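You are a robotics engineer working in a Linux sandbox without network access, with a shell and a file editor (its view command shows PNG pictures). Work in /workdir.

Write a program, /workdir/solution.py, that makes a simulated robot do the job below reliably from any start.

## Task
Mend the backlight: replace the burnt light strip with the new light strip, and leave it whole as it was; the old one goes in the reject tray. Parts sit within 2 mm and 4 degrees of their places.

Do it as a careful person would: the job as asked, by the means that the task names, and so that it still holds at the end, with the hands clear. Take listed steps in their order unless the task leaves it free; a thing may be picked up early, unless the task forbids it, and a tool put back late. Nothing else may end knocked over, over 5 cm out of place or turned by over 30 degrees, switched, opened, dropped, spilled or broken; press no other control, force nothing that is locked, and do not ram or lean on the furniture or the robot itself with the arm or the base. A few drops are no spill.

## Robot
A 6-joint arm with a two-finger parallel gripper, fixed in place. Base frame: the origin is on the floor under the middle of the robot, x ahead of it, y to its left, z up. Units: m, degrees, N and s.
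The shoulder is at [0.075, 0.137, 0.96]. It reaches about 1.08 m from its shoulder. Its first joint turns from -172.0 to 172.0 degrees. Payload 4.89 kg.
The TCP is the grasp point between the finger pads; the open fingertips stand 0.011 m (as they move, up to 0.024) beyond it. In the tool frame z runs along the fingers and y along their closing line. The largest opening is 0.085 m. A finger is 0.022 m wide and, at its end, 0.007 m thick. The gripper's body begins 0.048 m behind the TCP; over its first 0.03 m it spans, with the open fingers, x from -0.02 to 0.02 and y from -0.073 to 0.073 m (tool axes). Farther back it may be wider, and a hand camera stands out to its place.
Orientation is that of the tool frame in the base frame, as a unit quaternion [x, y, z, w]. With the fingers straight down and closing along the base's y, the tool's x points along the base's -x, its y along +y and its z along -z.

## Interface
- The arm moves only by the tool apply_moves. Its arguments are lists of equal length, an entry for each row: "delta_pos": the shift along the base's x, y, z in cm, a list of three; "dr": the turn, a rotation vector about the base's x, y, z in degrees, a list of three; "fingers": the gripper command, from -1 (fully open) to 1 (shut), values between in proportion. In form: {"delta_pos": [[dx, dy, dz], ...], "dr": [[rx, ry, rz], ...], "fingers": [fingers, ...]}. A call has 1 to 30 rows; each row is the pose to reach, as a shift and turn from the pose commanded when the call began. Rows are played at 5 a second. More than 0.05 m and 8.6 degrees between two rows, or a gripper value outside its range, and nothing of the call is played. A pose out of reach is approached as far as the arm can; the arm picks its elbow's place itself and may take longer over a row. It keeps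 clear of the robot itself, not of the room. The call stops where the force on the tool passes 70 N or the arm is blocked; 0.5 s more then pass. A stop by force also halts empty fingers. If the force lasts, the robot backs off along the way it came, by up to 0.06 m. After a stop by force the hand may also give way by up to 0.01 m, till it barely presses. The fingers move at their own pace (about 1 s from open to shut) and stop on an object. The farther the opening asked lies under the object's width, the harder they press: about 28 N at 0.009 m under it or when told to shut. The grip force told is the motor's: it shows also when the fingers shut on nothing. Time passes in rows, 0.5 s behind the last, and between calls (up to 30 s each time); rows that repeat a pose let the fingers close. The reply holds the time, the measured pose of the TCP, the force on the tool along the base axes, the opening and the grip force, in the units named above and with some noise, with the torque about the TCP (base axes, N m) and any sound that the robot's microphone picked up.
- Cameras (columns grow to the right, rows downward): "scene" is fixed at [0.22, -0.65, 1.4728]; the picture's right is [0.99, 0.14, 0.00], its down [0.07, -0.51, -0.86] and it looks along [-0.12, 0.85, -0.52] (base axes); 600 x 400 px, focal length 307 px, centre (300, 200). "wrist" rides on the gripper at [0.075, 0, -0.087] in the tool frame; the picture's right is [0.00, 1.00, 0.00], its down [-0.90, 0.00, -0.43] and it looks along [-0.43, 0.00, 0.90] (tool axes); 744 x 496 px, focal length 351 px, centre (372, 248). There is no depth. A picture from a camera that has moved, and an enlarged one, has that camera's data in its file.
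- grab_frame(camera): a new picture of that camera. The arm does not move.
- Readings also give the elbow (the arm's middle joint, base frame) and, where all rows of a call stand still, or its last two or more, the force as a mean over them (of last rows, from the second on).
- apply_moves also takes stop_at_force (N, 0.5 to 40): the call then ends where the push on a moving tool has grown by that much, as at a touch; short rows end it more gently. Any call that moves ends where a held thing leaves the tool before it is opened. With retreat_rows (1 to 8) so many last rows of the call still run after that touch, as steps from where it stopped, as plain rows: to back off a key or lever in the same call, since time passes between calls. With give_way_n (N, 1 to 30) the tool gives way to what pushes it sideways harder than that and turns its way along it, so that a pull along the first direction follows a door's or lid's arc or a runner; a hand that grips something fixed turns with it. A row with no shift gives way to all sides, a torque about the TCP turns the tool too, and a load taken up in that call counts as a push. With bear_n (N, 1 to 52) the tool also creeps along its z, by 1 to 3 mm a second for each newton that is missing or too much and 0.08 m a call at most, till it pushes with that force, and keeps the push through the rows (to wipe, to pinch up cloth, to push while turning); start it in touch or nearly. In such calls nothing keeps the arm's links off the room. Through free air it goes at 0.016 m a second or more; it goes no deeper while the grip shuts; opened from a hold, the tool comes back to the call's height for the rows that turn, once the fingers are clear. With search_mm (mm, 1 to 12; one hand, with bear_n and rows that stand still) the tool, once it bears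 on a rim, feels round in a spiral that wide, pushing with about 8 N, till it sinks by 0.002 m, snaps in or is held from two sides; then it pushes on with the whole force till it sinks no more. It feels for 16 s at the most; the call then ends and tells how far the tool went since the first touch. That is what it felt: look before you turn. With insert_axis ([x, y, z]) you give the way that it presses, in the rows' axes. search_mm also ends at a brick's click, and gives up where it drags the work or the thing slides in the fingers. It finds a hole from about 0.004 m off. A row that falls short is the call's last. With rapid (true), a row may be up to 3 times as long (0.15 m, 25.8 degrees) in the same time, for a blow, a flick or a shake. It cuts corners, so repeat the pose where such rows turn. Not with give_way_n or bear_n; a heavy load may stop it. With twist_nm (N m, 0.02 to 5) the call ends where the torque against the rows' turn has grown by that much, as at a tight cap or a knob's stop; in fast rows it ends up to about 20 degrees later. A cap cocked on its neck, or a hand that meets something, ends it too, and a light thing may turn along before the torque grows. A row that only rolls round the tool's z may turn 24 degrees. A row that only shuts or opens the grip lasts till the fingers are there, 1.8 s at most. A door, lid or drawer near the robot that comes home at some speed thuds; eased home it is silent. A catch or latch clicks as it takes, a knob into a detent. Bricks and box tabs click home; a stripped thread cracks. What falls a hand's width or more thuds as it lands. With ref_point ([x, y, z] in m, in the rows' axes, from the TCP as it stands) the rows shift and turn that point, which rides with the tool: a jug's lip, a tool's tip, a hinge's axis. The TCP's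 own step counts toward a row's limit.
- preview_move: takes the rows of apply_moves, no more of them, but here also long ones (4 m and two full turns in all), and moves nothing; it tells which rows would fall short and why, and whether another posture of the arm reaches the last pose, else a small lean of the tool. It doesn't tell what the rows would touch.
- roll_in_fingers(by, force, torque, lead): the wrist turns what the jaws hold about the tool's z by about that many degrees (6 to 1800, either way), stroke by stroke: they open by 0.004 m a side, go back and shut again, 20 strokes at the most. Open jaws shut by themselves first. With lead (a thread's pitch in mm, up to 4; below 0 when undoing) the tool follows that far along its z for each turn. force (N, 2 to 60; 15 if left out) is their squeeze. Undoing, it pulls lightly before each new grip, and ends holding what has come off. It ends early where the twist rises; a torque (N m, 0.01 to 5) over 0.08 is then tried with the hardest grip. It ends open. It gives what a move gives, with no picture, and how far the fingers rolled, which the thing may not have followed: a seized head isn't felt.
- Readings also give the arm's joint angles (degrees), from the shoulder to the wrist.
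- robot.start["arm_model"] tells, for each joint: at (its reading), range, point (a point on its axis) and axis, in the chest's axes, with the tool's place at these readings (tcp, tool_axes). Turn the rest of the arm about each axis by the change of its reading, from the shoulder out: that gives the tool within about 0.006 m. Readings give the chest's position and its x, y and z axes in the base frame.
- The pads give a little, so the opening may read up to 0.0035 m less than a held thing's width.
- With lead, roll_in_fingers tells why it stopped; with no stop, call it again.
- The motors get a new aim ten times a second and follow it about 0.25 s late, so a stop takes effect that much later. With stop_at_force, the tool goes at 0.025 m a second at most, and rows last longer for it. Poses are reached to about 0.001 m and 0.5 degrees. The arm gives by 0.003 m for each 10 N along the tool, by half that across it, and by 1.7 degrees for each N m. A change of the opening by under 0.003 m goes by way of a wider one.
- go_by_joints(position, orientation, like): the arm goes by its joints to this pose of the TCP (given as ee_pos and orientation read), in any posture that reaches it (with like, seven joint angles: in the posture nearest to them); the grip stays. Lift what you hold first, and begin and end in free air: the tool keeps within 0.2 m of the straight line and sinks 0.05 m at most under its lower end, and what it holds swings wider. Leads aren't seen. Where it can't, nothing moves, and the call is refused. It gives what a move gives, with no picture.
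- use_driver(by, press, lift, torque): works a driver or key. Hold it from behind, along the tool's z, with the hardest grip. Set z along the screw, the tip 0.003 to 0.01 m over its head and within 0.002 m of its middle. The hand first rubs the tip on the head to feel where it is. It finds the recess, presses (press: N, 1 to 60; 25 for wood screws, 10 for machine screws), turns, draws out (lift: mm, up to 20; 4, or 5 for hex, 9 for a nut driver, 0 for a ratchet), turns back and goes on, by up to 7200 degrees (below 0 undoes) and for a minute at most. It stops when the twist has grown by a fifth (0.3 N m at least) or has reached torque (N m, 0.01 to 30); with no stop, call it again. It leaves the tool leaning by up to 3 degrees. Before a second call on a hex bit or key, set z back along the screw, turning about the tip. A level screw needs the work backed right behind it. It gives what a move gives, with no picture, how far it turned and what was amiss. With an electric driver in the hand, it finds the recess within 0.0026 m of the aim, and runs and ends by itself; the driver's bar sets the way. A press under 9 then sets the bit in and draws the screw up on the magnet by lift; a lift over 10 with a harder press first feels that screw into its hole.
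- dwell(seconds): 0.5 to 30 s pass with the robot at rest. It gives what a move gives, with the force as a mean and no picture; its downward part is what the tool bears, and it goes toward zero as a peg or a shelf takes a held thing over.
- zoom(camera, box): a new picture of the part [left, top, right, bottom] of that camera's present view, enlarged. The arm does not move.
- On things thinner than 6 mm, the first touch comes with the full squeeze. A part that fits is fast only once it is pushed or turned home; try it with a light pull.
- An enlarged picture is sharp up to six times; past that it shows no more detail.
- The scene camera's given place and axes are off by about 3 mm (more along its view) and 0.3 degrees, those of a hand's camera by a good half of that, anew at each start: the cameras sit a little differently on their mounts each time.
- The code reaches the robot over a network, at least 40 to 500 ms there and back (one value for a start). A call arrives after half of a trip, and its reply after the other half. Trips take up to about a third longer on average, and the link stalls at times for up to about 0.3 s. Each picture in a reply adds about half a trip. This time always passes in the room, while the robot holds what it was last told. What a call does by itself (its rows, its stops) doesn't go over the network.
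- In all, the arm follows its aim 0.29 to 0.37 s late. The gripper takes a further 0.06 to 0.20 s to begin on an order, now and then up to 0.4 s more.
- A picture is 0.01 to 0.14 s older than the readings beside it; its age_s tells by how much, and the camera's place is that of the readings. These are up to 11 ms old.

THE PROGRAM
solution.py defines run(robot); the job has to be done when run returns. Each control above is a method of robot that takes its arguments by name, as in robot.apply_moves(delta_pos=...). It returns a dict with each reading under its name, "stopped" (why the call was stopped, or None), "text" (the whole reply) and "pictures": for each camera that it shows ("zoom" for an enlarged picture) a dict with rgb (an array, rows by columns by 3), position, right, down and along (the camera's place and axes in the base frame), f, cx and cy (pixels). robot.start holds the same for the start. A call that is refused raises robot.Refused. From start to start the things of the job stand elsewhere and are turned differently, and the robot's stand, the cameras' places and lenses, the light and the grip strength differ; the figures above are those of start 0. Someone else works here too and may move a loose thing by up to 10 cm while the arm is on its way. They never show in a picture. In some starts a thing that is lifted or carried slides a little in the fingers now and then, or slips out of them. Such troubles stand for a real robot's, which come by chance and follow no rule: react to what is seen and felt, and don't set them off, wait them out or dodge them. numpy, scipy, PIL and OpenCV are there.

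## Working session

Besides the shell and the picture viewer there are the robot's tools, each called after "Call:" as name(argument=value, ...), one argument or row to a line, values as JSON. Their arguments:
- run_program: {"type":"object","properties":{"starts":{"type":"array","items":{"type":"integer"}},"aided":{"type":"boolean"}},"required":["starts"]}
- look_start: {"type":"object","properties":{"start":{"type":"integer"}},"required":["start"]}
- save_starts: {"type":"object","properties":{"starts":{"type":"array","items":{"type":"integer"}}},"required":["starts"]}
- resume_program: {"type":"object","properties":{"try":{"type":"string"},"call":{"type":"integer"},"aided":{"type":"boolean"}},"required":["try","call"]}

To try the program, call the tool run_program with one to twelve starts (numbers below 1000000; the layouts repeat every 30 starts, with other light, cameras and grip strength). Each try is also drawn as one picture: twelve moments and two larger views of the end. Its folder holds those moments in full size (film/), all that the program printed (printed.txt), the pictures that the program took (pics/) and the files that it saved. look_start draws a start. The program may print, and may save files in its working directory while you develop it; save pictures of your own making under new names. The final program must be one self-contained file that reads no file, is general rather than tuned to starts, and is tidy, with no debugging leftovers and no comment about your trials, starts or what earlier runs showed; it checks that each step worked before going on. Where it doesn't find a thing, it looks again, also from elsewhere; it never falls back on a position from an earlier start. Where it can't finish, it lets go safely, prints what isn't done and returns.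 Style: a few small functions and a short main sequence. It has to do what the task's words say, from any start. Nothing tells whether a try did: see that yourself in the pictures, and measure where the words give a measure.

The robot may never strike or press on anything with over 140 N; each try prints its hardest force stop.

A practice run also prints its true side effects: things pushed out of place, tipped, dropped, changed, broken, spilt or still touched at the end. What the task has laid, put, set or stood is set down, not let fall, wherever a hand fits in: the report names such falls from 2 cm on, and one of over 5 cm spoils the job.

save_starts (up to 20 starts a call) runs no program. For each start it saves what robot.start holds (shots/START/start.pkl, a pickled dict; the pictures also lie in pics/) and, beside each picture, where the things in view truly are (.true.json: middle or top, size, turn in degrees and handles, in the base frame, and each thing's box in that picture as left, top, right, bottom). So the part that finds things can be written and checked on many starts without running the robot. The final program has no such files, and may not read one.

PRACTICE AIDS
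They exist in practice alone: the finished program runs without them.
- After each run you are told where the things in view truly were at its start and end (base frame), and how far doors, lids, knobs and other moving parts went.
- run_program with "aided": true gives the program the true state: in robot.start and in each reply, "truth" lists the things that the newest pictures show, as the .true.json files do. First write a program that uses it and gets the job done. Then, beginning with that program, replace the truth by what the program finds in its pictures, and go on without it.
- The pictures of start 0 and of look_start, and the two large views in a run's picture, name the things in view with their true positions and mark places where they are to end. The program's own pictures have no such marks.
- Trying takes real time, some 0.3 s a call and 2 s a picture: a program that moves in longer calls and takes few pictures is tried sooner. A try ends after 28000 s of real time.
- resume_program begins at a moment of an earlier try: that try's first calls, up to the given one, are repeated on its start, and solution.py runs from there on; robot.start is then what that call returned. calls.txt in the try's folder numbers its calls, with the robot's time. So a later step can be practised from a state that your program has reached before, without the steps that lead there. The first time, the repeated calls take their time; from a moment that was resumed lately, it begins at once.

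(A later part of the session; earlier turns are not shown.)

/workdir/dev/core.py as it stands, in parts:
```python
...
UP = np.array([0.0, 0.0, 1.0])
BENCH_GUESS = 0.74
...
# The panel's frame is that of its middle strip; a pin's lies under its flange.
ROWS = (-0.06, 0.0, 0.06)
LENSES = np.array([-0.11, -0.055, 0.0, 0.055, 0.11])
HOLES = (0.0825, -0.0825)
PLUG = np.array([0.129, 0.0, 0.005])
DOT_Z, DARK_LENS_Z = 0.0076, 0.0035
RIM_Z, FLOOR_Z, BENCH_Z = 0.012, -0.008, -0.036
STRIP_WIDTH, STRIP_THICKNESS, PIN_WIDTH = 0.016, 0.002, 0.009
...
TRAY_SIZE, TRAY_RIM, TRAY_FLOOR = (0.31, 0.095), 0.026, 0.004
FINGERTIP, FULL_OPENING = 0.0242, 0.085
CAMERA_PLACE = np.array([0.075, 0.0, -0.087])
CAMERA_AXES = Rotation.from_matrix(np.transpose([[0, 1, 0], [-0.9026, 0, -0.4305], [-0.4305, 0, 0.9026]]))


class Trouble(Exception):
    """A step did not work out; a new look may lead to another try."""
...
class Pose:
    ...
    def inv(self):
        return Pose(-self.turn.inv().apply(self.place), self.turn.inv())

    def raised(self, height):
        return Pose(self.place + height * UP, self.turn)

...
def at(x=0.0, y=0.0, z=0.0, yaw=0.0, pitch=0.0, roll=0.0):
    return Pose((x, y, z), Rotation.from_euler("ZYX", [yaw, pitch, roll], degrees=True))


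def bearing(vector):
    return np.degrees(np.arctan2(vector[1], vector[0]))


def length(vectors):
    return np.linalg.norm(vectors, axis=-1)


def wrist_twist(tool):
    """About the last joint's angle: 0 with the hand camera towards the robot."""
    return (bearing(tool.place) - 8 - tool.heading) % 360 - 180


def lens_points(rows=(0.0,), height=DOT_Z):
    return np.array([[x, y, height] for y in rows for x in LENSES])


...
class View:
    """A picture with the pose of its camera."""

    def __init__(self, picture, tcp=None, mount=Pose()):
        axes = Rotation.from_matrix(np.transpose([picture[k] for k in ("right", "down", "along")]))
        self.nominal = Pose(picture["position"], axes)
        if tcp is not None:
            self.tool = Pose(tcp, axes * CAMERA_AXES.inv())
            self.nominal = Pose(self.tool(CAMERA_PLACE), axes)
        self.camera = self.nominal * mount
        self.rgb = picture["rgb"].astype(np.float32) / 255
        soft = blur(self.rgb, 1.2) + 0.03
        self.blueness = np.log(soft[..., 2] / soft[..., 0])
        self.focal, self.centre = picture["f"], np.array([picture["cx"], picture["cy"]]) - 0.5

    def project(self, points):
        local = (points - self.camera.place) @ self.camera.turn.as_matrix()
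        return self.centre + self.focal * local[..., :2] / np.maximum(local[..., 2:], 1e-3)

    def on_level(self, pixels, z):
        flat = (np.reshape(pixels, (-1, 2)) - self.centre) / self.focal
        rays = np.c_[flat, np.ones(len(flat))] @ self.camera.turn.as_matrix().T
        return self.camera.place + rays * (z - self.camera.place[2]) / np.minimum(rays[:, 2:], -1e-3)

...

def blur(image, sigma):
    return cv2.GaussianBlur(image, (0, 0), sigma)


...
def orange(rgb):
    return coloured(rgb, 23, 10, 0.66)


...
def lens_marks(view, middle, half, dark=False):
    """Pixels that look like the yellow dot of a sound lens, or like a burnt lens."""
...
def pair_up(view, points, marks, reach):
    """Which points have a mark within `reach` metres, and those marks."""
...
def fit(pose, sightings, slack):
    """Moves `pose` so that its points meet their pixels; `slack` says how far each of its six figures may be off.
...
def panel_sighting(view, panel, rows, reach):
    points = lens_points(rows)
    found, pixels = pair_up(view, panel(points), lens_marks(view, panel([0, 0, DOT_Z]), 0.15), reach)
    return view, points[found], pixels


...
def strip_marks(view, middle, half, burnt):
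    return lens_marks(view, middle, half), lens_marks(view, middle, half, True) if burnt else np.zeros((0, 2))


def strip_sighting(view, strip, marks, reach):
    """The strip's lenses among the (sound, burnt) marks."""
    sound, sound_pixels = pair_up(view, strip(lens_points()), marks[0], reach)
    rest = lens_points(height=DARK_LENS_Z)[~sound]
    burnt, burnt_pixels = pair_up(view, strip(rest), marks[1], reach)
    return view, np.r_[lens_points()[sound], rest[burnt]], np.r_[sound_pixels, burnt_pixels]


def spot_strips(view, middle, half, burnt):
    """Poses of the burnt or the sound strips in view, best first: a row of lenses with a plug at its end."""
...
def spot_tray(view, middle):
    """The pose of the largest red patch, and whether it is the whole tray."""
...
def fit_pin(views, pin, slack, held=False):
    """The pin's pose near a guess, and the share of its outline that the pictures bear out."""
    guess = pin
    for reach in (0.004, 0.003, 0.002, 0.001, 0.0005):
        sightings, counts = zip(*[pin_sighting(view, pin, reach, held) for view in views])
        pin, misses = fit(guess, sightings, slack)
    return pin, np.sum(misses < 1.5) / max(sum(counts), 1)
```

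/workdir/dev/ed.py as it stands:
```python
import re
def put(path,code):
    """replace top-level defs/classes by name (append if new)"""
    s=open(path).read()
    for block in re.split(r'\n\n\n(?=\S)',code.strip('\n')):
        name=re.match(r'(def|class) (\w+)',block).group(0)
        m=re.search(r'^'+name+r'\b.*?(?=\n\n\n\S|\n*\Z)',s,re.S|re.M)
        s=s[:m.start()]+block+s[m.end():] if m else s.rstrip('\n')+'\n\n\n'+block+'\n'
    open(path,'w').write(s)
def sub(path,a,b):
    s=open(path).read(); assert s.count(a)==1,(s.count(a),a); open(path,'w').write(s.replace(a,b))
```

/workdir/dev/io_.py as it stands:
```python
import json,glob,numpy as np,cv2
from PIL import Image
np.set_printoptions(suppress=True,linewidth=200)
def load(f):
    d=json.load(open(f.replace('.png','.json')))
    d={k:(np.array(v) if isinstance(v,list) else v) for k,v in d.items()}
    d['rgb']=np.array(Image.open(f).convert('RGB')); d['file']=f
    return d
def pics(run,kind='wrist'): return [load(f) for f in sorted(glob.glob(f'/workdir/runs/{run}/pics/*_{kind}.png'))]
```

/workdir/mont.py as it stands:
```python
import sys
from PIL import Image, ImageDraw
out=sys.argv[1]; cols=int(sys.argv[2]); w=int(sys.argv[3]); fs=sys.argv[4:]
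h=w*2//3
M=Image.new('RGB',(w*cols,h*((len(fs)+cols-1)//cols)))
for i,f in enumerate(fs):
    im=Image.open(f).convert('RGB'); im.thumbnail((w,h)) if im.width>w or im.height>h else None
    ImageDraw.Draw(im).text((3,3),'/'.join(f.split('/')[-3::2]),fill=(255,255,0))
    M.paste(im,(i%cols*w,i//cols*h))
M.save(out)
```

```bash
cd /workdir && cat > /tmp/p.py <<'E'
import sys; sys.path.insert(0,'dev')
from ed import *
C='dev/core.py'
sub(C,'''CAMERA_PLACE = np.array([0.075, 0.0, -0.087])
CAMERA_AXES = Rotation.from_matrix(np.transpose([[0, 1, 0], [-0.9026, 0, -0.4305], [-0.4305, 0, 0.9026]]))
''','''STRIP_GRIP, PIN_GRIP = FINGERTIP - 0.004, FINGERTIP + 0.003
CARRY_Z, TRAVEL_Z = 0.062, 0.08
''')
sub(C,'''    def __init__(self, picture, tcp=None, mount=Pose()):
        axes = Rotation.from_matrix(np.transpose([picture[k] for k in ("right", "down", "along")]))
        self.nominal = Pose(picture["position"], axes)
        if tcp is not None:
            self.tool = Pose(tcp, axes * CAMERA_AXES.inv())
            self.nominal = Pose(self.tool(CAMERA_PLACE), axes)
        self.camera = self.nominal * mount
''','''    def __init__(self, picture, tool, mount):
        self.tool, self.camera = tool, tool * mount
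''')
sub(C,'''def blur(image''','''def camera_pose(picture):
    return Pose(picture["position"], Rotation.from_matrix(np.transpose([picture[k] for k in ("right", "down", "along")])))


def blur(image''')
put(C,'''
def spot_panel(view):
    """Rough poses of the panel, known by its three orange sockets in a row."""
    _, _, stats, middles = cv2.connectedComponentsWithStats(cv2.dilate(orange(view.rgb), np.ones((3, 3))))
    sockets = view.on_level(middles[1:][stats[1:, cv2.CC_STAT_AREA] > 30], BENCH_GUESS - BENCH_Z + PLUG[2])
    for left, right in itertools.permutations(sockets, 2):
        middle = (left + right) / 2
        if abs(length(left - right) - 0.12) < 0.02 and length(sockets - middle).min() < 0.012:
            yield at(*middle, yaw=bearing(left - right) - 90) * at(*-PLUG)


def fit_panel(view, panel, reach):
    """The panel's pose near a guess, from the lenses of its outer strips, and that sighting."""
    points, marks = lens_points(OUTER_ROWS), lens_marks(view, panel([0, 0, DOT_Z]), 0.16)
    slack = np.array([1, 1, reach / 0.015 if reach > 0.01 else 0, 300, 0, 0]) * reach
    for near in (reach, 0.002):
        found, pixels = pair_up(view, panel(points), marks, near)
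        if found.sum() < (6 if reach > 0.01 else 3):
            raise Trouble("the panel is not where it was expected")
        panel, _ = fit(panel, [(view, points[found], pixels)], slack)
    return panel, (view, points[found], pixels)


def calibrate(panel, mount, sightings):
    """The panel's pose and the camera's true place on the hand, from views in several directions."""
    def unpack(x):
        return panel * at(*x[:3] / 1000, x[3]), mount * at(*x[4:7] / 1000, *x[7:] / 5)

    def misses(x):
        moved, shifted = unpack(x)
        for view, _, _ in sightings:
            view.camera = view.tool * shifted
        return np.concatenate([(view.project(moved(points)) - pixels).ravel() / 0.3
                               for view, points, pixels in sightings] + [x[4:] / 2])
    best = least_squares(misses, np.zeros(10), loss="soft_l1")
    if np.median(abs(best.fun)) > 1.5:
        raise Trouble("the views of the panel do not agree")
    return unpack(best.x)
''')
s=open(C).read(); import re
s=re.sub(r'def panel_sighting.*?\n\n\n','',s,flags=re.S).replace('ROWS = (-0.06, 0.0, 0.06)','OUTER_ROWS = (-0.06, 0.06)').replace('0.0045','0.0044').replace('0.007)','0.00685)')
open(C,'w').write(s)
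E
python3 /tmp/p.py; grep -n "PIN_PROFILE = " -A3 dev/core.py
cat > dev/job.py <<'E'


# ---------------------------------------------------------------- the hand

class Hand:
    """The gripper and its camera."""

    def __init__(self, robot):
        self.robot, self.reply = robot, robot.start
        self.aim, self.opening, self.safe_z = self.pose, FULL_OPENING, self.pose.place[2]
        self.mount = self.pose.inv() * camera_pose(robot.start["pictures"]["wrist"])

    @property
    def pose(self):
        return Pose(self.reply["ee_pos"], Rotation.from_quat(self.reply["orientation"]))

    def look(self, middle=None, span=None):
        """A picture, enlarged to show `span` metres around `middle` if these are given."""
        if middle is None:
            return View(self.robot.grab_frame(camera="wrist")["pictures"]["wrist"], self.pose, self.mount)
        whole = View(self.robot.start["pictures"]["wrist"], self.pose, self.mount)
        size = np.array(whole.rgb.shape[1::-1])
        box = size * np.clip(span * whole.focal / length(middle - whole.camera.place) / size[1], 1 / 6, 1)
        corner = np.clip(whole.project(middle) - box / 2, 0, size - box)
        reply = self.robot.zoom(camera="wrist", box=[int(v) for v in np.r_[corner, corner.astype(int) + box]])
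        return View(reply["pictures"]["zoom"], self.pose, self.mount)

    def move(self, goal, pace=0.03, touch=None, rest=2):
        """Goes straight to `goal` at `pace` metres a row, or till it feels `touch` newtons. Tells whether it got there."""
        while True:
            shift, spin = goal.place - self.aim.place, (goal.turn * self.aim.turn.inv()).as_rotvec(degrees=True)
            rows = max(1, int(np.ceil(max(length(shift) / pace, length(spin) / min(8, 500 * pace)))))
            shares = np.minimum(np.arange(1, min(rows + rest, 30) + 1) / rows, 1)
            self.reply = self.robot.apply_moves(
                delta_pos=np.outer(shares, 100 * shift).tolist(), dr=np.outer(shares, spin).tolist(),
                fingers=[1 - 2 * self.opening / FULL_OPENING] * len(shares), **({"stop_at_force": touch} if touch else {}))
            share = shares[-1]
            if self.reply["stopped"]:
                turned = (self.pose.turn * self.aim.turn.inv()).as_rotvec(degrees=True)
                way, done = np.r_[shift, spin / 500], np.r_[self.pose.place - self.aim.place, turned / 500]
                share = np.clip(done @ way / (way @ way + 1e-12), 0, share)
            self.aim = Pose(self.aim.place + share * shift, Rotation.from_rotvec(share * spin, degrees=True) * self.aim.turn)
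            if self.reply["stopped"] and not touch:
                raise Trouble(f"a move was stopped ({self.reply['stopped']})")
            if self.reply["stopped"] or rows + rest <= 30:
                return not self.reply["stopped"]

    def travel(self, goal, z=None, pace=0.03):
        """Goes over to `goal` no lower than `z`, turning the way that the wrist can."""
        z = max(self.safe_z if z is None else z, goal.place[2])
        if self.aim.place[2] < z - 0.003:
            self.move(self.aim.raised(z - self.aim.place[2]), pace, rest=0)
        twist = wrist_twist(goal) - wrist_twist(self.aim)
        if abs(twist) > 130:
            self.move(Pose(self.aim.place, at(yaw=-twist / 2).turn * self.aim.turn), pace, rest=0)
        if goal.place[2] < z - 0.003:
            self.move(goal.raised(z - goal.place[2]), pace, rest=0)
        self.move(goal, pace)

    def lower(self, goal, touch):
        """Comes down to `goal`, at last slowly, feeling for what is in the way."""
        return self.move(goal.raised(0.006), 0.005, touch, rest=0) and self.move(goal, 0.001, touch)

    def set_fingers(self, opening):
        self.opening = opening
        self.move(self.aim, rest=5)

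    def check_grip(self, width, name):
        if abs(self.reply["width"] - width) > 0.003:
            raise Trouble(f"the {name} is not in the fingers")

    def let_go(self, opening=0.026):
        self.set_fingers(max(opening, self.opening))
        self.move(self.aim.raised(0.012), 0.003, rest=0)
        self.move(self.aim.raised(max(0.0, self.safe_z - self.aim.place[2])), 0.015)


def above(thing, height, back=0.0):
    """The tool pointing down over a thing, the camera towards the thing's x."""
    return at(*thing.place, yaw=thing.heading) * at(-back, 0, height, roll=180)


def handy(thing, limit=130):
    """The thing's frame, turned half round where the wrist could not follow it."""
    return thing * at(yaw=180 * (abs(wrist_twist(thing)) > limit))


def survey(hand, thing, height):
    hand.travel(above(handy(thing, 100), height - 0.087, 0.075 - 0.2 * height))
    return hand.look()


# ---------------------------------------------------------------- finding things

def find_panel(hand):
    start = hand.aim
    for turn in (0, 50, -50, 100, -100):
        hand.move(Pose(start.place, at(yaw=turn).turn * start.turn).raised(max(0, BENCH_GUESS + 0.35 - start.place[2])) * at(pitch=-15))
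        for guess in spot_panel(hand.look()):
            try:
                return measure_panel(hand, fit_panel(hand.look(guess.place, 0.3), guess, 0.02)[0])
            except Trouble:
                continue
    raise Trouble("the panel was not found")


def measure_panel(hand, panel):
    hand.safe_z, sightings = panel.place[2] + TRAVEL_Z, []
    for yaw, height in ((90, 0.24), (180, 0.2), (90, 0.17), (0, 0.2)):
        panel, sighting = fit_panel(survey(hand, panel * at(yaw=yaw), height), panel, 0.02)
        sightings.append(sighting)
    panel, hand.mount = calibrate(panel, hand.mount, sightings)
    return panel


def measure_strip(hand, strip, burnt):
    """The strip's exact pose, from across it and from along it."""
    sightings = []
    for yaw, least in ((90, 4), (0, 2)):
        view = survey(hand, strip * at(yaw=yaw), 0.19)
        sighting = strip_sighting(view, strip, strip_marks(view, strip([0, 0, DOT_Z]), 0.14, burnt), 0.012)
        if len(sighting[1]) < least:
            raise Trouble("the strip is not where it was expected")
        sightings.append(sighting)
        strip, misses = fit(strip, sightings, [0.02, 0.02, 0.02, 10, 5, 0])
    if misses.max() > 7:
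        raise Trouble("the views of the strip do not agree")
    return strip


def places_around(panel, *first):
    return [panel * at(*place) for place in first + SEARCH_PLACES]


def find_strip(hand, panel, burnt, first):
    for place in places_around(panel, first):
        for strip in spot_strips(survey(hand, place, 0.3), place.place, 0.32, burnt):
            if not any(sits_at(strip, panel * at(0, row), 0.012, 6) for row in OUTER_ROWS):
                return measure_strip(hand, strip, burnt)
    raise Trouble(f"the {'burnt' if burnt else 'new'} strip was not found")


def find_tray(hand, panel):
    for place in places_around(panel, (-0.3, 0.0, 0.0, 0)):
        for _ in range(3):
            tray, whole = spot_tray(survey(hand, place, 0.3), np.r_[place.place[:2], panel.place[2] + BENCH_Z + TRAY_RIM])
            if tray is None:
                break
            if whole and length((tray.place - place.place)[:2]) < 0.08:
                return tray.raised(TRAY_FLOOR - TRAY_RIM)
            place = tray * at(yaw=90)
    raise Trouble("the reject tray was not found")


def measure_pin(hand, pin):
    """The pose of an upright pin near a guess, seen from right above and at a slant."""
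    views = []
    for back in (0.075, 0.0):
        hand.travel(above(pin, 0.055, back), z=None if back else 0)
        views.append(hand.look(pin([0, 0, 0.008]), 0.04))
    pin, share = fit_pin(views, pin, [0.003, 0.003, 0.005, 0, 10, 10])
    if share < 0.6:
        raise Trouble("a pin is not where it was expected")
    return pin


def sits_at(thing, seat, metres, degrees):
    off = seat.inv() * thing
    return length(off.place) < metres and np.degrees(off.turn.magnitude()) < degrees


SEARCH_PLACES = ((0, 0, 0, 90), (0.25, 0, 0, 0), (-0.28, 0, 0, 0), (0.25, 0.05, 0, 90), (-0.28, 0.05, 0, 90), (0, 0.1, 0, 0))
PARKING = (-0.136, 0.071, RIM_Z + STRIP_THICKNESS, 45)


# ---------------------------------------------------------------- handling things

def grip(hand, goal, width, name):
    hand.opening = width + 0.011
    if length((goal.place - hand.aim.place)[:2]) > 0.01:
        hand.travel(goal.raised(0.03))
    hand.move(goal.raised(0.025), 0.005, rest=5)
    if not hand.lower(goal, 3):
        if hand.pose.place[2] > goal.place[2] + 0.004:
            raise Trouble(f"something is in the way of the {name}")
        hand.move(hand.aim.raised(0.001), 0.001)
    hand.set_fingers(0.0)
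    hand.check_grip(width, name)


def carry_strip(hand, panel, strip, goal, burnt):
    grip(hand, above(handy(strip), STRIP_GRIP), STRIP_WIDTH, "strip")
    held = above(handy(strip), STRIP_GRIP).inv() * strip
    held.place = hand.pose.inv()(strip.place) * [1, 0, 1]
    hand.move(hand.aim.raised(0.012), 0.002, rest=0)
    z = panel.place[2] + CARRY_Z
    over = goal * held.inv()
    hand.travel(over.raised(z - over.place[2]), z, 0.015)
    hand.check_grip(STRIP_WIDTH, "strip")
    if not burnt:
        view, strip = hand.look(), hand.pose * held
        sighting = strip_sighting(view, strip, strip_marks(view, strip([0, 0, DOT_Z]), 0.1, False), 0.015)
        held = hand.pose.inv() * fit(strip, [sighting], [0.005, 0.001, 0.001, 1, 1, 0])[0]
    hand.lower((goal * held.inv()).raised(-0.002), 2.5)
    hand.let_go()


def unsnap_pin(hand, seat):
    pin = measure_pin(hand, seat)
    grip(hand, above(pin, PIN_GRIP), PIN_WIDTH, "pin")
    gripped = hand.aim
    hand.move(gripped.raised(0.011), 0.001)
    hand.move(gripped.raised(0.003), 0.001)
    hand.let_go(0.02)
    measure_pin(hand, seat.raised(0.005))


def move_pin(hand, panel, pin, hole):
    grip(hand, above(pin, PIN_GRIP), PIN_WIDTH, "pin")
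    held = at(*hand.pose.inv()(pin.place) * [1, 0, 1], roll=180)
    hand.move(hand.aim.raised(0.012), 0.002, rest=0)
    z = panel.place[2] + CARRY_Z
    hand.travel(above(panel * at(hole), CARRY_Z), z, 0.015)
    hand.check_grip(PIN_WIDTH, "pin")
    panel, _ = fit_panel(hand.look(), panel, 0.005)
    pin = hand.pose * held
    pin, share = fit_pin([hand.look(pin([0, 0, 0.008]), 0.03)], pin, [0.003, 0.0005, 0.0005, 0, 10, 1], True)
    held = hand.pose.inv() * pin
    hand.lower((panel * at(hole) * held.inv()).raised(0.008), 3)
    hand.move((panel * at(hole) * held.inv()).raised(-0.006), 0.001, 14)
    hand.let_go(0.02)
    return measure_pin(hand, panel * at(hole))


def run(robot):
    hand = Hand(robot)
    panel = find_panel(hand)
    for hole in HOLES:
        unsnap_pin(hand, panel * at(hole))
    carry_strip(hand, panel, measure_strip(hand, panel, True), panel * at(*PARKING), True)
    carry_strip(hand, panel, find_strip(hand, panel, False, (0.25, 0, -0.02, 0)), panel, False)
    measure_strip(hand, panel, False)
    for hole in HOLES:
        old = measure_strip(hand, panel * at(*PARKING), True)
        move_pin(hand, panel, measure_pin(hand, old * at(hole)), hole)
    tray = find_tray(hand, panel)
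    old = measure_strip(hand, panel * at(*PARKING), True)
    carry_strip(hand, panel, old, handy(tray, 90).raised(STRIP_THICKNESS), True)
    survey(hand, panel * at(yaw=90), 0.3)
E
cat > dev/debug.py <<'E'


# ---- DEBUG ----
import json as _json, traceback as _tb
np.set_printoptions(suppress=True, linewidth=200)
class _D:
    frame = None; truth = []; n = 0; depth = 0; log = []
def _r(v, k=1): return '(' + ','.join(f'{x:.{k}f}' for x in v) + ')'
def _fmt(v):
    if isinstance(v, Pose):
        p = v if _D.frame is None else _D.frame.inv() * v
        return f'{_r(p.place * 1e3)}h{p.heading:.1f}t{p.tilt:.1f}' + (_r(np.degrees(p.turn.apply(UP)[:2])) if 1.5 < p.tilt < 30 else '')
    if isinstance(v, (float, np.floating)): return f'{v:.3f}'
    if isinstance(v, (tuple, list)): return ' '.join(_fmt(x) for x in v[:3] if isinstance(x, (Pose, float, bool, np.bool_)))
    return str(v)[:30]
def _truth(kinds):
    o = []
    for t in _D.truth:
        if any(k in t['name'] for k in kinds) and _D.frame is not None:
            l = _D.frame.inv()(t.get('centre', t.get('top'))) * 1e3
            if 'pin' in t['name'] and abs(abs(l[1]) - 60) < 3 and abs(abs(l[0]) - 82.5) < 3 and t['tilt'] < 3: continue
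            o.append(f"{t['name'][:3]}{_r(l)}h{(t['yaw'] - _D.frame.heading) % 360 - 180:.0f}t{t.get('tilt')}")
    return ' TRUE ' + ' '.join(o) if o else ''
class _Robot:
    def __init__(s, r): s.r, s.start, s.Refused, s.last = r, r.start, r.Refused, r.start
    def __getattr__(s, name):
        def call(**kw):
            rep = getattr(s.r, name)(**kw); _D.n += 1
            if 'ee_pos' in rep: s.last = rep
            if rep.get('pictures') and rep.get('truth'): _D.truth = rep['truth']
            _D.log.append(dict(n=_D.n, name=name, truth=rep.get('truth') if rep.get('pictures') else None, heard=rep.get('heard'), stopped=rep.get('stopped'),
                               aim=list(_D.hand.aim.place), mount=[list(_D.hand.mount.place), list(_D.hand.mount.turn.as_quat())],
                               **{k: s.last.get(k) for k in ('ee_pos', 'orientation', 'force', 'mean force', 'width', 'time_s', 'joint angles')}))
            if rep.get('heard') or rep.get('stopped'):
                p = np.array(s.last['ee_pos']); p = p if _D.frame is None else _D.frame.inv()(p)
                print(f"  #{_D.n} {s.last['time_s']:.0f}s", _r(p * 1e3), 'F', _r(s.last['force']), 'w', s.last['width'], rep.get('heard') or '', (rep.get('stopped') or '')[:40])
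            return rep
        return call
def _wrap(name, kinds=(), owner=None):
    f = getattr(owner, name, None) if owner else globals().get(name)
    if f is None: return
    def g(*a, **k):
        n = _D.n
        try: v = f(*a, **k)
        except Trouble as e:
            print(f'#{n}-{_D.n} {name} TROUBLE {e}' + _truth(kinds)); raise
        if name == 'measure_panel':
            print('panel', _fmt(v), 'mount', _r(_D.hand.mount.place * 1e3), _r(_D.hand.mount.turn.as_euler('ZYX', degrees=True), 2))
            if _D.frame is None: _D.frame = v
        print(f'#{n}-{_D.n} {name}', '' if v is None else _fmt(v), _truth(kinds))
        return v
    setattr(owner, name, g) if owner else globals().__setitem__(name, g)
_init = Hand.__init__
def _i(s, r): _init(s, r); _D.hand = s
Hand.__init__ = _i
for _n, _k in dict(measure_panel=['panel'], measure_strip=['new', 'burnt'], measure_pin=['pin'], find_tray=['tray'], held_pin=['pin'], held_strip=['new','burnt']).items(): _wrap(_n, _k)
_run = run
def run(robot):
    try: _run(_Robot(robot))
    except Exception: print(_tb.format_exc()[-900:])
    print('END', _D.n, 'calls', _D.log[-1]['time_s'] if _D.log else 0, 's', _truth(['pin', 'new', 'burnt', 'panel']))
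    _json.dump(dict(log=_D.log, frame=None if _D.frame is None else [list(_D.frame.place), _D.frame.heading]), open('log.json', 'w'))
E
cat > build.sh <<'E'
#!/bin/bash
cd /workdir; cat dev/core.py dev/job.py "$@" > solution.py; python3 -c "import solution"
E
chmod +x build.sh; ./build.sh dev/debug.py
```

```text
27:PIN_PROFILE = (((0.0015, 0.0044), (0.0122, 0.0044), (0.020, 0.0011)),
28-               ((0.0, 0.00685), (0.0015, 0.00685)),
29-               ((-0.007, 0.001), (-0.0055, 0.002), (0.0, 0.002)))
30-TRAY_SIZE, TRAY_RIM, TRAY_FLOOR = (0.31, 0.095), 0.026, 0.004
```

Call:
run_program(
  starts=[0,1],
  aided=true,
)

```text
start 0: the program ran to its end; ended at 29 s after 18 calls; force stops 0; side effects: none; picture: runs/014_start0/film.png
truly, at the start (base frame, m): light strip middle [0.477, 0.548, 0.779], turned -45.0 degrees; new light strip middle [0.339, 0.771, 0.757], turned 45.0 degrees; light strip middle [0.562, 0.633, 0.779], turned -45.0 degrees; support pin middle [0.536, 0.49, 0.783], turned -45.0 degrees; burnt light strip middle [0.52, 0.591, 0.779], turned -45.0 degrees; reject tray top [0.753, 0.399, 0.744], turned -44.0 degrees; green plug middle [0.741, 0.204, 0.745], turned -45.0 degrees; yellow plug middle [0.773, 0.172, 0.745], turned -45.0 degrees; red plug middle [0.805, 0.14, 0.745], turned -45.0 degrees
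truly, at the end (base frame, m): light strip middle [0.477, 0.548, 0.779], turned -45.0 degrees; new light strip middle [0.339, 0.771, 0.757], turned 45.0 degrees; light strip middle [0.562, 0.633, 0.779], turned -45.0 degrees; support pin middle [0.419, 0.606, 0.783], turned -45.0 degrees; support pin middle [0.536, 0.49, 0.783], turned -45.0 degrees; support pin middle [0.461, 0.649, 0.783], turned -45.0 degrees; support pin middle [0.504, 0.691, 0.783], turned -45.0 degrees; support pin middle [0.62, 0.575, 0.783], turned -45.0 degrees; burnt light strip middle [0.52, 0.591, 0.779], turned -45.0 degrees; reject tray top [0.753, 0.399, 0.744], turned -44.0 degrees; green plug middle [0.741, 0.204, 0.745], turned -45.0 degrees; yellow plug middle [0.773, 0.172, 0.745], turned -45.0 degrees; red plug middle [0.805, 0.14, 0.745], turned -45.0 degrees
#5-11 measure_panel TROUBLE the panel is not where it was expected
Traceback (most recent call last):
  File "solution.py", line 623, in run
    try: _run(_Robot(robot))
         ~~~~^^^^^^^^^^^^^^^
  File "solution.py", line 552, in run
    panel = find_panel(hand)
  File "solution.py", line 419, in find_panel
    raise Trouble("the panel was not found")
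<run_path>.Trouble: the panel was not found

END 18 calls 28.9 s

start 1: the program ran to its end; ended at 46 s after 26 calls; force stops 0; side effects: none; picture: runs/014_start1/film.png
truly, at the start (base frame, m): light strip middle [0.513, 0.513, 0.779], turned -45.0 degrees; new light strip middle [0.375, 0.735, 0.757], turned 45.0 degrees; light strip middle [0.597, 0.598, 0.779], turned -45.0 degrees; support pin middle [0.571, 0.454, 0.783], turned -45.0 degrees; support pin middle [0.613, 0.497, 0.783], turned -45.0 degrees; support pin middle [0.656, 0.539, 0.783], turned -45.0 degrees; burnt light strip middle [0.555, 0.555, 0.779], turned -45.0 degrees; reject tray top [0.784, 0.35, 0.744], turned -42.0 degrees; green plug middle [0.776, 0.168, 0.745], turned -45.0 degrees; yellow plug middle [0.808, 0.137, 0.745], turned -45.0 degrees; red plug middle [0.84, 0.105, 0.745], turned -45.0 degrees
truly, at the end (base frame, m): light strip middle [0.513, 0.513, 0.779], turned -45.0 degrees; new light strip middle [0.375, 0.735, 0.757], turned 45.0 degrees; light strip middle [0.597, 0.598, 0.779], turned -45.0 degrees; support pin middle [0.454, 0.571, 0.783], turned -45.0 degrees; support pin middle [0.497, 0.614, 0.783], turned -45.0 degrees; support pin middle [0.539, 0.656, 0.783], turned -45.0 degrees; support pin middle [0.656, 0.539, 0.783], turned -45.0 degrees; burnt light strip middle [0.555, 0.555, 0.779], turned -45.0 degrees; reject tray top [0.784, 0.35, 0.744], turned -42.0 degrees; green plug middle [0.776, 0.168, 0.745], turned -45.0 degrees; yellow plug middle [0.808, 0.137, 0.745], turned -45.0 degrees; red plug middle [0.84, 0.105, 0.745], turned -45.0 degrees
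#5-11 measure_panel TROUBLE the panel is not where it was expected
#17-23 measure_panel TROUBLE the panel is not where it was expected
Traceback (most recent call last):
  File "solution.py", line 623, in run
    try: _run(_Robot(robot))
         ~~~~^^^^^^^^^^^^^^^
  File "solution.py", line 552, in run
    panel = find_panel(hand)
  File "solution.py", line 419, in find_panel
    raise Trouble("the panel was not found")
<run_path>.Trouble: the panel was not found

END 26 calls 45.9 s
```

```bash
cd /workdir && python3 mont.py /tmp/a.png 3 600 $(ls runs/014_start0/pics/*.png | sed -n 3,8p); ls runs/014_start0 runs/014_start0/pics; head -12 runs/014_start0/calls.txt | cut -c1-150
```

```text
runs/014_start0:
calls.txt
film
film.png
log.json
pics
printed.txt
solution.py

runs/014_start0/pics:
000_scene.json
000_scene.png
000_wrist.json
000_wrist.png
002_wrist.json
002_wrist.png
004_wrist.json
004_wrist.png
005_zoom.json
005_zoom.png
008_wrist.json
008_wrist.png
010_wrist.json
010_wrist.png
013_wrist.json
013_wrist.png
014_zoom.json
014_zoom.png
017_wrist.json
017_wrist.png
019_wrist.json
019_wrist.png
022_wrist.json
022_wrist.png
1 1.4 s apply_moves
2 1.5 s grab_frame
3 4.0 s apply_moves
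4 4.0 s grab_frame
5 4.1 s zoom
6 9.1 s apply_moves
7 9.1 s grab_frame
8 12.6 s apply_moves
9 12.7 s grab_frame
10 16.2 s apply_moves
11 16.2 s grab_frame
12 16.4 s zoom
```

View /tmp/a.png

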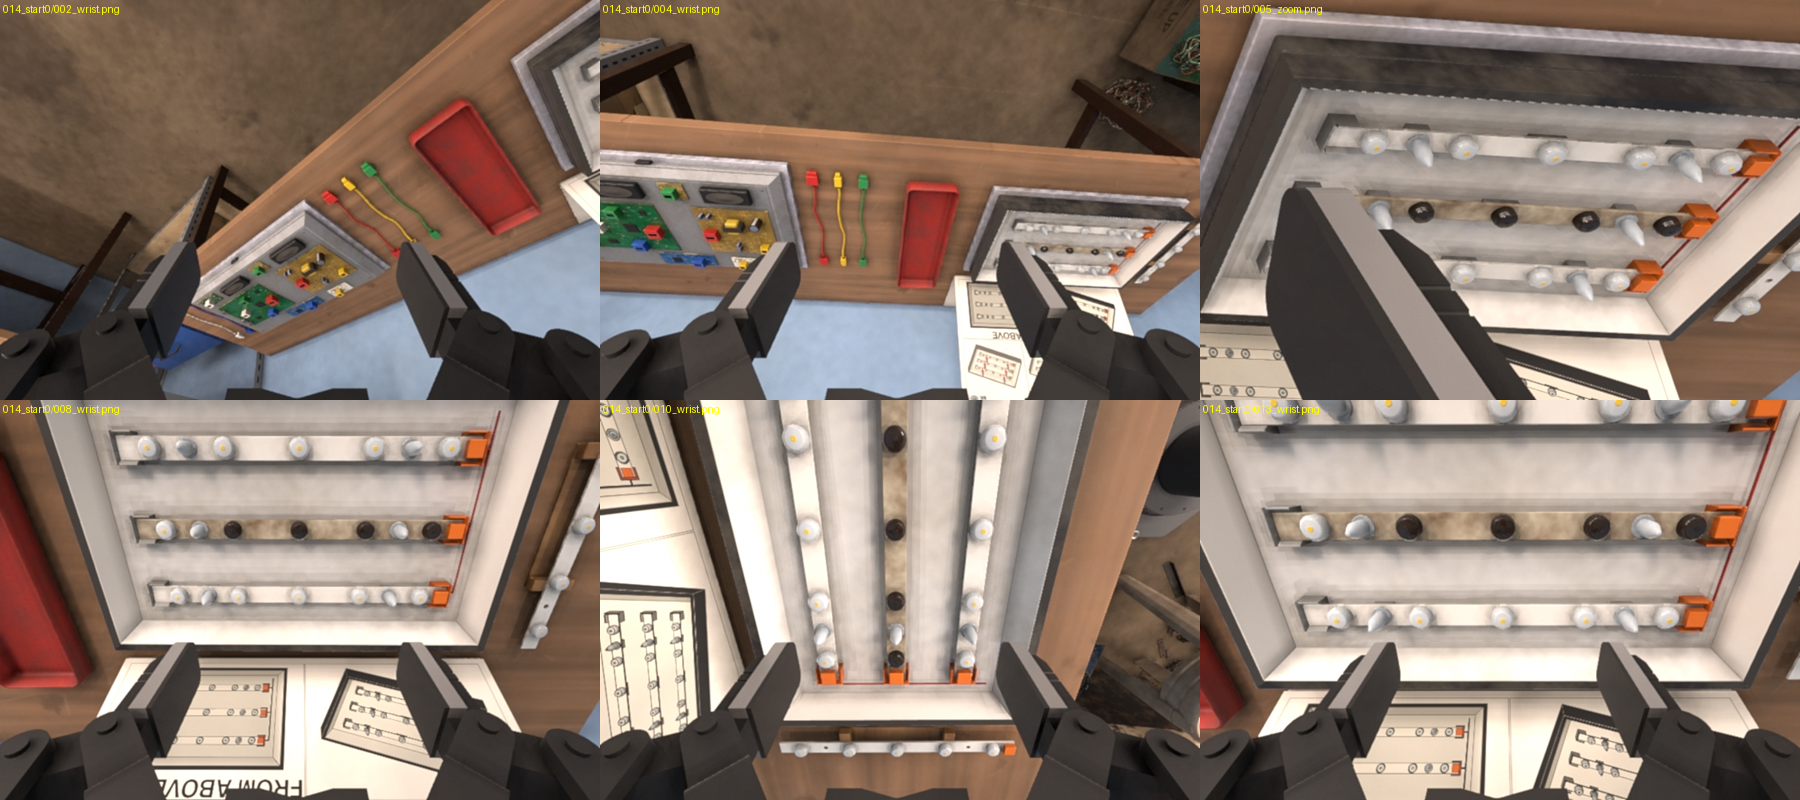

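```bash
cd /workdir && cat > /tmp/p.py <<'E'
import sys; sys.path.insert(0,'dev')
from ed import *
C='dev/core.py'; J='dev/job.py'
put(C,'''
def fit_panel(view, panel, least, slack=(0.02, 0.02, 0.02, 5, 0, 0)):
    """The panel's pose near a guess, from at least so many lenses of its outer strips, and that sighting."""
    points, marks = lens_points(OUTER_ROWS), lens_marks(view, panel([0, 0, DOT_Z]), 0.16)
    for reach in (0.02, 0.002):
        found, pixels = pair_up(view, panel(points), marks, reach)
        if found.sum() < least:
            raise Trouble("the panel is not where it was expected")
        panel, _ = fit(panel, [(view, points[found], pixels)], slack)
    return panel, (view, points[found], pixels)
''')
put(J,'''
def survey(hand, thing, height, lean=0):
    """A picture from that height with the thing in the part of the view that the fingers leave free."""
    hand.travel(at(*thing.place, yaw=handy(thing, 110).heading, roll=lean) * at(0.25 * height - 0.075, 0, height - 0.087, roll=180))
    return hand.look()


def measure_panel(hand, panel):
    hand.safe_z, sightings = panel.place[2] + TRAVEL_Z, []
    for yaw, lean in ((90, 25), (180, 0), (90, -25), (0, 0)):
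        panel, sighting = fit_panel(survey(hand, panel * at(yaw=yaw), 0.22 if lean else 0.18, lean), panel, 4)
        sightings.append(sighting)
    panel, hand.mount = calibrate(panel, hand.mount, sightings)
    return panel
''')
sub(J,'guess, 0.02)[0]','guess, 5)[0]')
sub(J,'panel, 0.005)','panel, 3, (0.003, 0.003, 0, 0.5, 0, 0))')
E
python3 /tmp/p.py; ./build.sh dev/debug.py
```

```text
(no output)
```

Call:
run_program(
  starts=[0,1],
  aided=true,
)

```text
start 0: the program ran to its end; ended at 213 s after 131 calls; force stops 0; side effects: none; picture: runs/015_start0/film.png
truly, at the start (base frame, m): light strip middle [0.477, 0.548, 0.779], turned -45.0 degrees; new light strip middle [0.339, 0.771, 0.757], turned 45.0 degrees; light strip middle [0.562, 0.633, 0.779], turned -45.0 degrees; support pin middle [0.536, 0.49, 0.783], turned -45.0 degrees; burnt light strip middle [0.52, 0.591, 0.779], turned -45.0 degrees; reject tray top [0.753, 0.399, 0.744], turned -44.0 degrees; green plug middle [0.741, 0.204, 0.745], turned -45.0 degrees; yellow plug middle [0.773, 0.172, 0.745], turned -45.0 degrees; red plug middle [0.805, 0.14, 0.745], turned -45.0 degrees
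truly, at the end (base frame, m): light strip middle [0.477, 0.548, 0.779], turned -45.0 degrees; new light strip middle [0.52, 0.59, 0.779], turned -45.0 degrees; light strip middle [0.562, 0.633, 0.779], turned -45.0 degrees; support pin middle [0.419, 0.606, 0.783], turned -45.0 degrees; support pin middle [0.448, 0.644, 0.778], turned -85.0 degrees; support pin middle [0.504, 0.691, 0.783], turned -45.0 degrees; burnt light strip middle [0.567, 0.443, 0.793], turned 0.0 degrees; reject tray top [0.753, 0.399, 0.744], turned -44.0 degrees; backlight panel middle [0.52, 0.59, 0.769], turned -45.0 degrees; leaflet middle [0.677, 0.757, 0.883], turned -45.0 degrees; reject tray middle [0.753, 0.399, 0.753], turned -44.0 degrees
panel (519.7,590.5,776.5)h134.8t0.0 mount (74.2,1.3,-87.4) (90.28,-0.06,-25.31)
#5-14 measure_panel (0.0,0.0,0.0)h0.0t0.0  TRUE bac(0.1,-0.5,-7.5)h0t0
#14-19 measure_pin (82.6,0.4,0.6)h-0.0t0.3  TRUE sup(82.8,0.4,6.5)h0t0 sup(-82.6,-0.1,6.5)h0t0
  #24 37s (82.8,-0.2,39.9) F (0.0,-0.5,-0.8) w 0.0085 pop 
#28-33 measure_pin (82.3,0.4,6.4)h-0.0t1.7(-1.6,-0.6)  TRUE sup(82.1,-0.3,12.5)h1t1 sup(-82.6,-0.1,6.5)h0t0
#33-39 measure_pin (-82.5,-0.3,0.6)h-0.0t0.2  TRUE sup(-82.6,-0.1,6.5)h0t0
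  #44 67s (-82.3,0.2,38.2) F (0.6,0.2,0.9) w 0.0088 pop 
#48-53 measure_pin (-82.8,-0.3,5.1)h-0.0t0.7  TRUE sup(-82.6,-0.1,11.5)h0t0
#53-58 measure_strip (0.7,-0.4,-0.8)h-0.2t0.5  TRUE new(255.4,1.0,-19.5)h90t0 bur(-0.6,0.2,2.5)h0t0
  #69 109s (-136.5,71.4,34.6) F (-0.1,-0.6,1.4) w 0.0161  stopped in row 8: the force on the tool 
#75-80 measure_strip (255.0,1.1,-22.1)h90.1t0.0  TRUE new(255.4,1.0,-19.5)h90t0 bur(-137.3,71.1,16.5)h45t0
  #92 154s (0.4,0.2,19.5) F (0.3,0.8,0.7) w 0.0162  stopped in row 7: the force on the tool 
#95-100 measure_strip (-0.5,0.3,0.2)h-0.1t0.1  TRUE new(-0.6,0.2,2.5)h0t0 bur(-137.3,71.1,16.5)h45t0
#100-106 measure_strip (-136.5,70.4,12.3)h44.4t0.8  TRUE new(-0.6,0.2,2.5)h0t0 bur(-137.3,71.1,16.5)h45t0
#106-111 measure_pin (-78.7,128.8,14.5)h44.4t0.8  TRUE sup(-78.8,128.6,19.5)h45t0 sup(-196.5,13.0,19.5)h41t0
  #123 204s (87.3,0.3,35.9) F (-0.1,0.9,0.9) w 0.0087  stopped in row 17: the force on the tool
#126-131 measure_pin TROUBLE a pin is not where it was expected TRUE sup(88.5,13.2,1.5)h-40t131
Traceback (most recent call last):
  File "solution.py", line 623, in run
    try: _run(_Robot(robot))
         ~~~~^^^^^^^^^^^^^^^
  File "solution.py", line 560, in run
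    move_pin(hand, panel, measure_pin(hand, old * at(hole)), hole)
    ~~~~~~~~^^^^^^^^^^^^^^^^^^^^^^^^^^^^^^^^^^^^^^^^^^^^^^^^^^^^^^
  File "solution.py", line 547, in move_pin
    return measure_pin(hand, panel * at(hole))
  File "solution.py", line 608, in g
    try: v = f(*a, **k)
             ~^^^^^^^^^
  File "solution.py", line 478, in measure_pin
    raise Trouble("a pin is not where it was expected")
<run_path>.Trouble: a pin is not where it was expected

END 131 calls 213.3 s  TRUE new(-0.6,0.2,2.5)h0t0 sup(88.5,13.2,1.5)h-40t131 bur(-138.0,70.4,16.5)h45t0 bac(-0.6,0.2,-7.5)h0t0

start 1: the program ran to its end; ended at 236 s after 131 calls; force stops 0; side effects: none; picture: runs/015_start1/film.png
truly, at the start (base frame, m): light strip middle [0.513, 0.513, 0.779], turned -45.0 degrees; new light strip middle [0.375, 0.735, 0.757], turned 45.0 degrees; light strip middle [0.597, 0.598, 0.779], turned -45.0 degrees; support pin middle [0.571, 0.454, 0.783], turned -45.0 degrees; support pin middle [0.613, 0.497, 0.783], turned -45.0 degrees; support pin middle [0.656, 0.539, 0.783], turned -45.0 degrees; burnt light strip middle [0.555, 0.555, 0.779], turned -45.0 degrees; reject tray top [0.784, 0.35, 0.744], turned -42.0 degrees; green plug middle [0.776, 0.168, 0.745], turned -45.0 degrees; yellow plug middle [0.808, 0.137, 0.745], turned -45.0 degrees; red plug middle [0.84, 0.105, 0.745], turned -45.0 degrees
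truly, at the end (base frame, m): light strip middle [0.513, 0.513, 0.779], turned -45.0 degrees; new light strip middle [0.555, 0.555, 0.779], turned -45.0 degrees; light strip middle [0.597, 0.598, 0.779], turned -45.0 degrees; support pin middle [0.454, 0.571, 0.783], turned -45.0 degrees; support pin middle [0.503, 0.605, 0.783], turned 2.0 degrees; support pin middle [0.539, 0.656, 0.783], turned -45.0 degrees; burnt light strip middle [0.602, 0.409, 0.793], turned 0.0 degrees; reject tray top [0.784, 0.35, 0.744], turned -42.0 degrees; backlight panel middle [0.555, 0.555, 0.769], turned -45.0 degrees; leaflet middle [0.67, 0.767, 0.883], turned -44.0 degrees; reject tray middle [0.784, 0.35, 0.753], turned -42.0 degrees
panel (554.9,555.2,775.8)h135.0t0.0 mount (74.9,1.3,-88.3) (90.10,0.18,-25.56)
#5-14 measure_panel (0.0,0.0,0.0)h0.0t0.0  TRUE bac(-0.2,0.1,-6.8)h-0t0
#14-19 measure_pin (82.4,-0.0,-0.1)h0.0t0.2  TRUE sup(82.5,-0.6,7.2)h-0t0 sup(-82.2,0.2,7.2)h-0t0
  #24 40s (81.6,0.5,37.6) F (-0.7,-0.1,-0.7) w 0.009 pop 
#28-33 measure_pin (82.7,0.2,5.0)h0.0t1.3  TRUE sup(82.5,0.8,12.2)h-0t1 sup(-82.2,0.2,7.2)h-0t0
#33-39 measure_pin (-82.5,0.1,0.2)h-0.0t0.1  TRUE sup(-82.2,0.2,7.2)h-0t0
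  #44 74s (-82.8,-0.1,38.1) F (0.7,0.0,-0.1) w 0.0086 pop 
#48-53 measure_pin (-82.6,0.2,4.8)h0.0t0.4  TRUE sup(-82.2,0.2,12.2)h-0t1
#53-58 measure_strip (0.4,-0.4,-1.5)h-0.3t0.7  TRUE new(254.4,-0.0,-18.8)h90t0 bur(-0.2,0.1,3.2)h-0t0
#75-80 measure_strip (255.1,-0.0,-22.2)h90.0t0.1  TRUE new(254.4,-0.0,-18.8)h90t0 bur(-136.6,70.2,17.2)h45t0
  #92 169s (0.3,0.3,19.4) F (0.1,1.4,1.0) w 0.0161  stopped in row 8: the force on the tool 
#95-100 measure_strip (-0.4,0.3,0.0)h-0.0t0.1  TRUE new(-0.2,0.1,3.2)h-0t0 bur(-136.6,70.2,17.2)h45t0
#100-106 measure_strip (-136.4,69.8,11.8)h44.7t0.8  TRUE new(-0.2,0.1,3.2)h-0t0 bur(-136.6,70.2,17.2)h45t0
#106-111 measure_pin (-78.1,128.8,14.2)h44.7t0.3  TRUE sup(-77.9,128.9,20.2)h45t0 sup(-195.3,13.0,20.2)h45t0
  #123 224s (86.1,0.1,34.4) F (0.7,0.2,0.6) w 0.0086  stopped in row 16: the force on the tool
#126-131 measure_pin TROUBLE a pin is not where it was expected TRUE sup(71.9,1.5,7.2)h47t83
Traceback (most recent call last):
  File "solution.py", line 623, in run
    try: _run(_Robot(robot))
         ~~~~^^^^^^^^^^^^^^^
  File "solution.py", line 560, in run
    move_pin(hand, panel, measure_pin(hand, old * at(hole)), hole)
    ~~~~~~~~^^^^^^^^^^^^^^^^^^^^^^^^^^^^^^^^^^^^^^^^^^^^^^^^^^^^^^
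  File "solution.py", line 547, in move_pin
    return measure_pin(hand, panel * at(hole))
  File "solution.py", line 608, in g
    try: v = f(*a, **k)
             ~^^^^^^^^^
  File "solution.py", line 478, in measure_pin
    raise Trouble("a pin is not where it was expected")
<run_path>.Trouble: a pin is not where it was expected

END 131 calls 235.3 s  TRUE new(-0.2,0.1,3.2)h-0t0 sup(71.9,1.5,7.2)h47t83 bur(-136.6,70.2,17.2)h45t0 bac(-0.2,0.1,-6.8)h-0t0
```

```bash
cd /workdir && cat > dev/rp.py <<'E'
import sys,time,json,glob,re; sys.path.insert(0,'/workdir/dev')
from io_ import *
exec(open('/workdir/dev/core.py').read()+open('/workdir/dev/job.py').read())
def views(run):
    """call number -> View"""
    L=json.load(open(f'/workdir/runs/{run}/log.json')); fs=[f for f in sorted(glob.glob(f'/workdir/runs/{run}/pics/*.png'),key=lambda f:int(f.split('/')[-1].split('_')[0]))]
    es=[e for e in L['log'] if e['name'] in('zoom','grab_frame')]; fs=fs[len(fs)-len(es):]
    class D(dict):
        def __missing__(s,n):
            e,f=s.idx[n]; v=View(load(f),Pose(e['ee_pos'],Rotation.from_quat(e['orientation'])),Pose(e['mount'][0],Rotation.from_quat(e['mount'][1]))); v.file=f; v.e=e; return v
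    d=D(); d.idx={e['n']:(e,f) for e,f in zip(es,fs)}; d.log=L['log']; d.frame=at(*L['frame'][0],L['frame'][1]) if L['frame'] else None
    return d
def im8(v): return (v.rgb*255).astype(np.uint8)
def blue8(v,k=400): return np.repeat(np.clip(128+v.blueness*k,0,255).astype(np.uint8)[...,None],3,2)
def dots(im,px,c=(255,0,0),r=1):
    for p in np.reshape(px,(-1,2)): cv2.circle(im,tuple(int(x) for x in p.round()),r,c)
    return im
def sheet(ims,cols=3,w=600,out='/tmp/a.png'):
    ims=[cv2.resize(i,(w,w*2//3),interpolation=cv2.INTER_AREA) for i in ims]
    while len(ims)%cols: ims.append(ims[0]*0)
    Image.fromarray(np.vstack([np.hstack(ims[i:i+cols]) for i in range(0,len(ims),cols)])).save(out)
def pp(p,F=Pose()):
    p=F.inv()*p; return f"{np.round(p.place*1e3,1)} h{p.heading:.1f} t{p.tilt:.1f} {np.round(np.degrees(p.turn.apply(UP)[:2]),1)}"
E
cat > /tmp/t.py <<'E'
exec(open('/workdir/dev/rp.py').read())
ims=[]
for r in ('015_start0','015_start1'):
    V=views(r); print([(n,f[-8:]) for n,(e,f) in V.idx.items() if 110<n<123])
    ims+=[im8(V[111]),im8(V[120]),blue8(V[120],250)]
sheet(ims)
E
python3 /tmp/t.py
```

```text
[(111, 'zoom.png'), (119, 'rist.png'), (120, 'zoom.png')]
[(111, 'zoom.png'), (119, 'rist.png'), (120, 'zoom.png')]
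```

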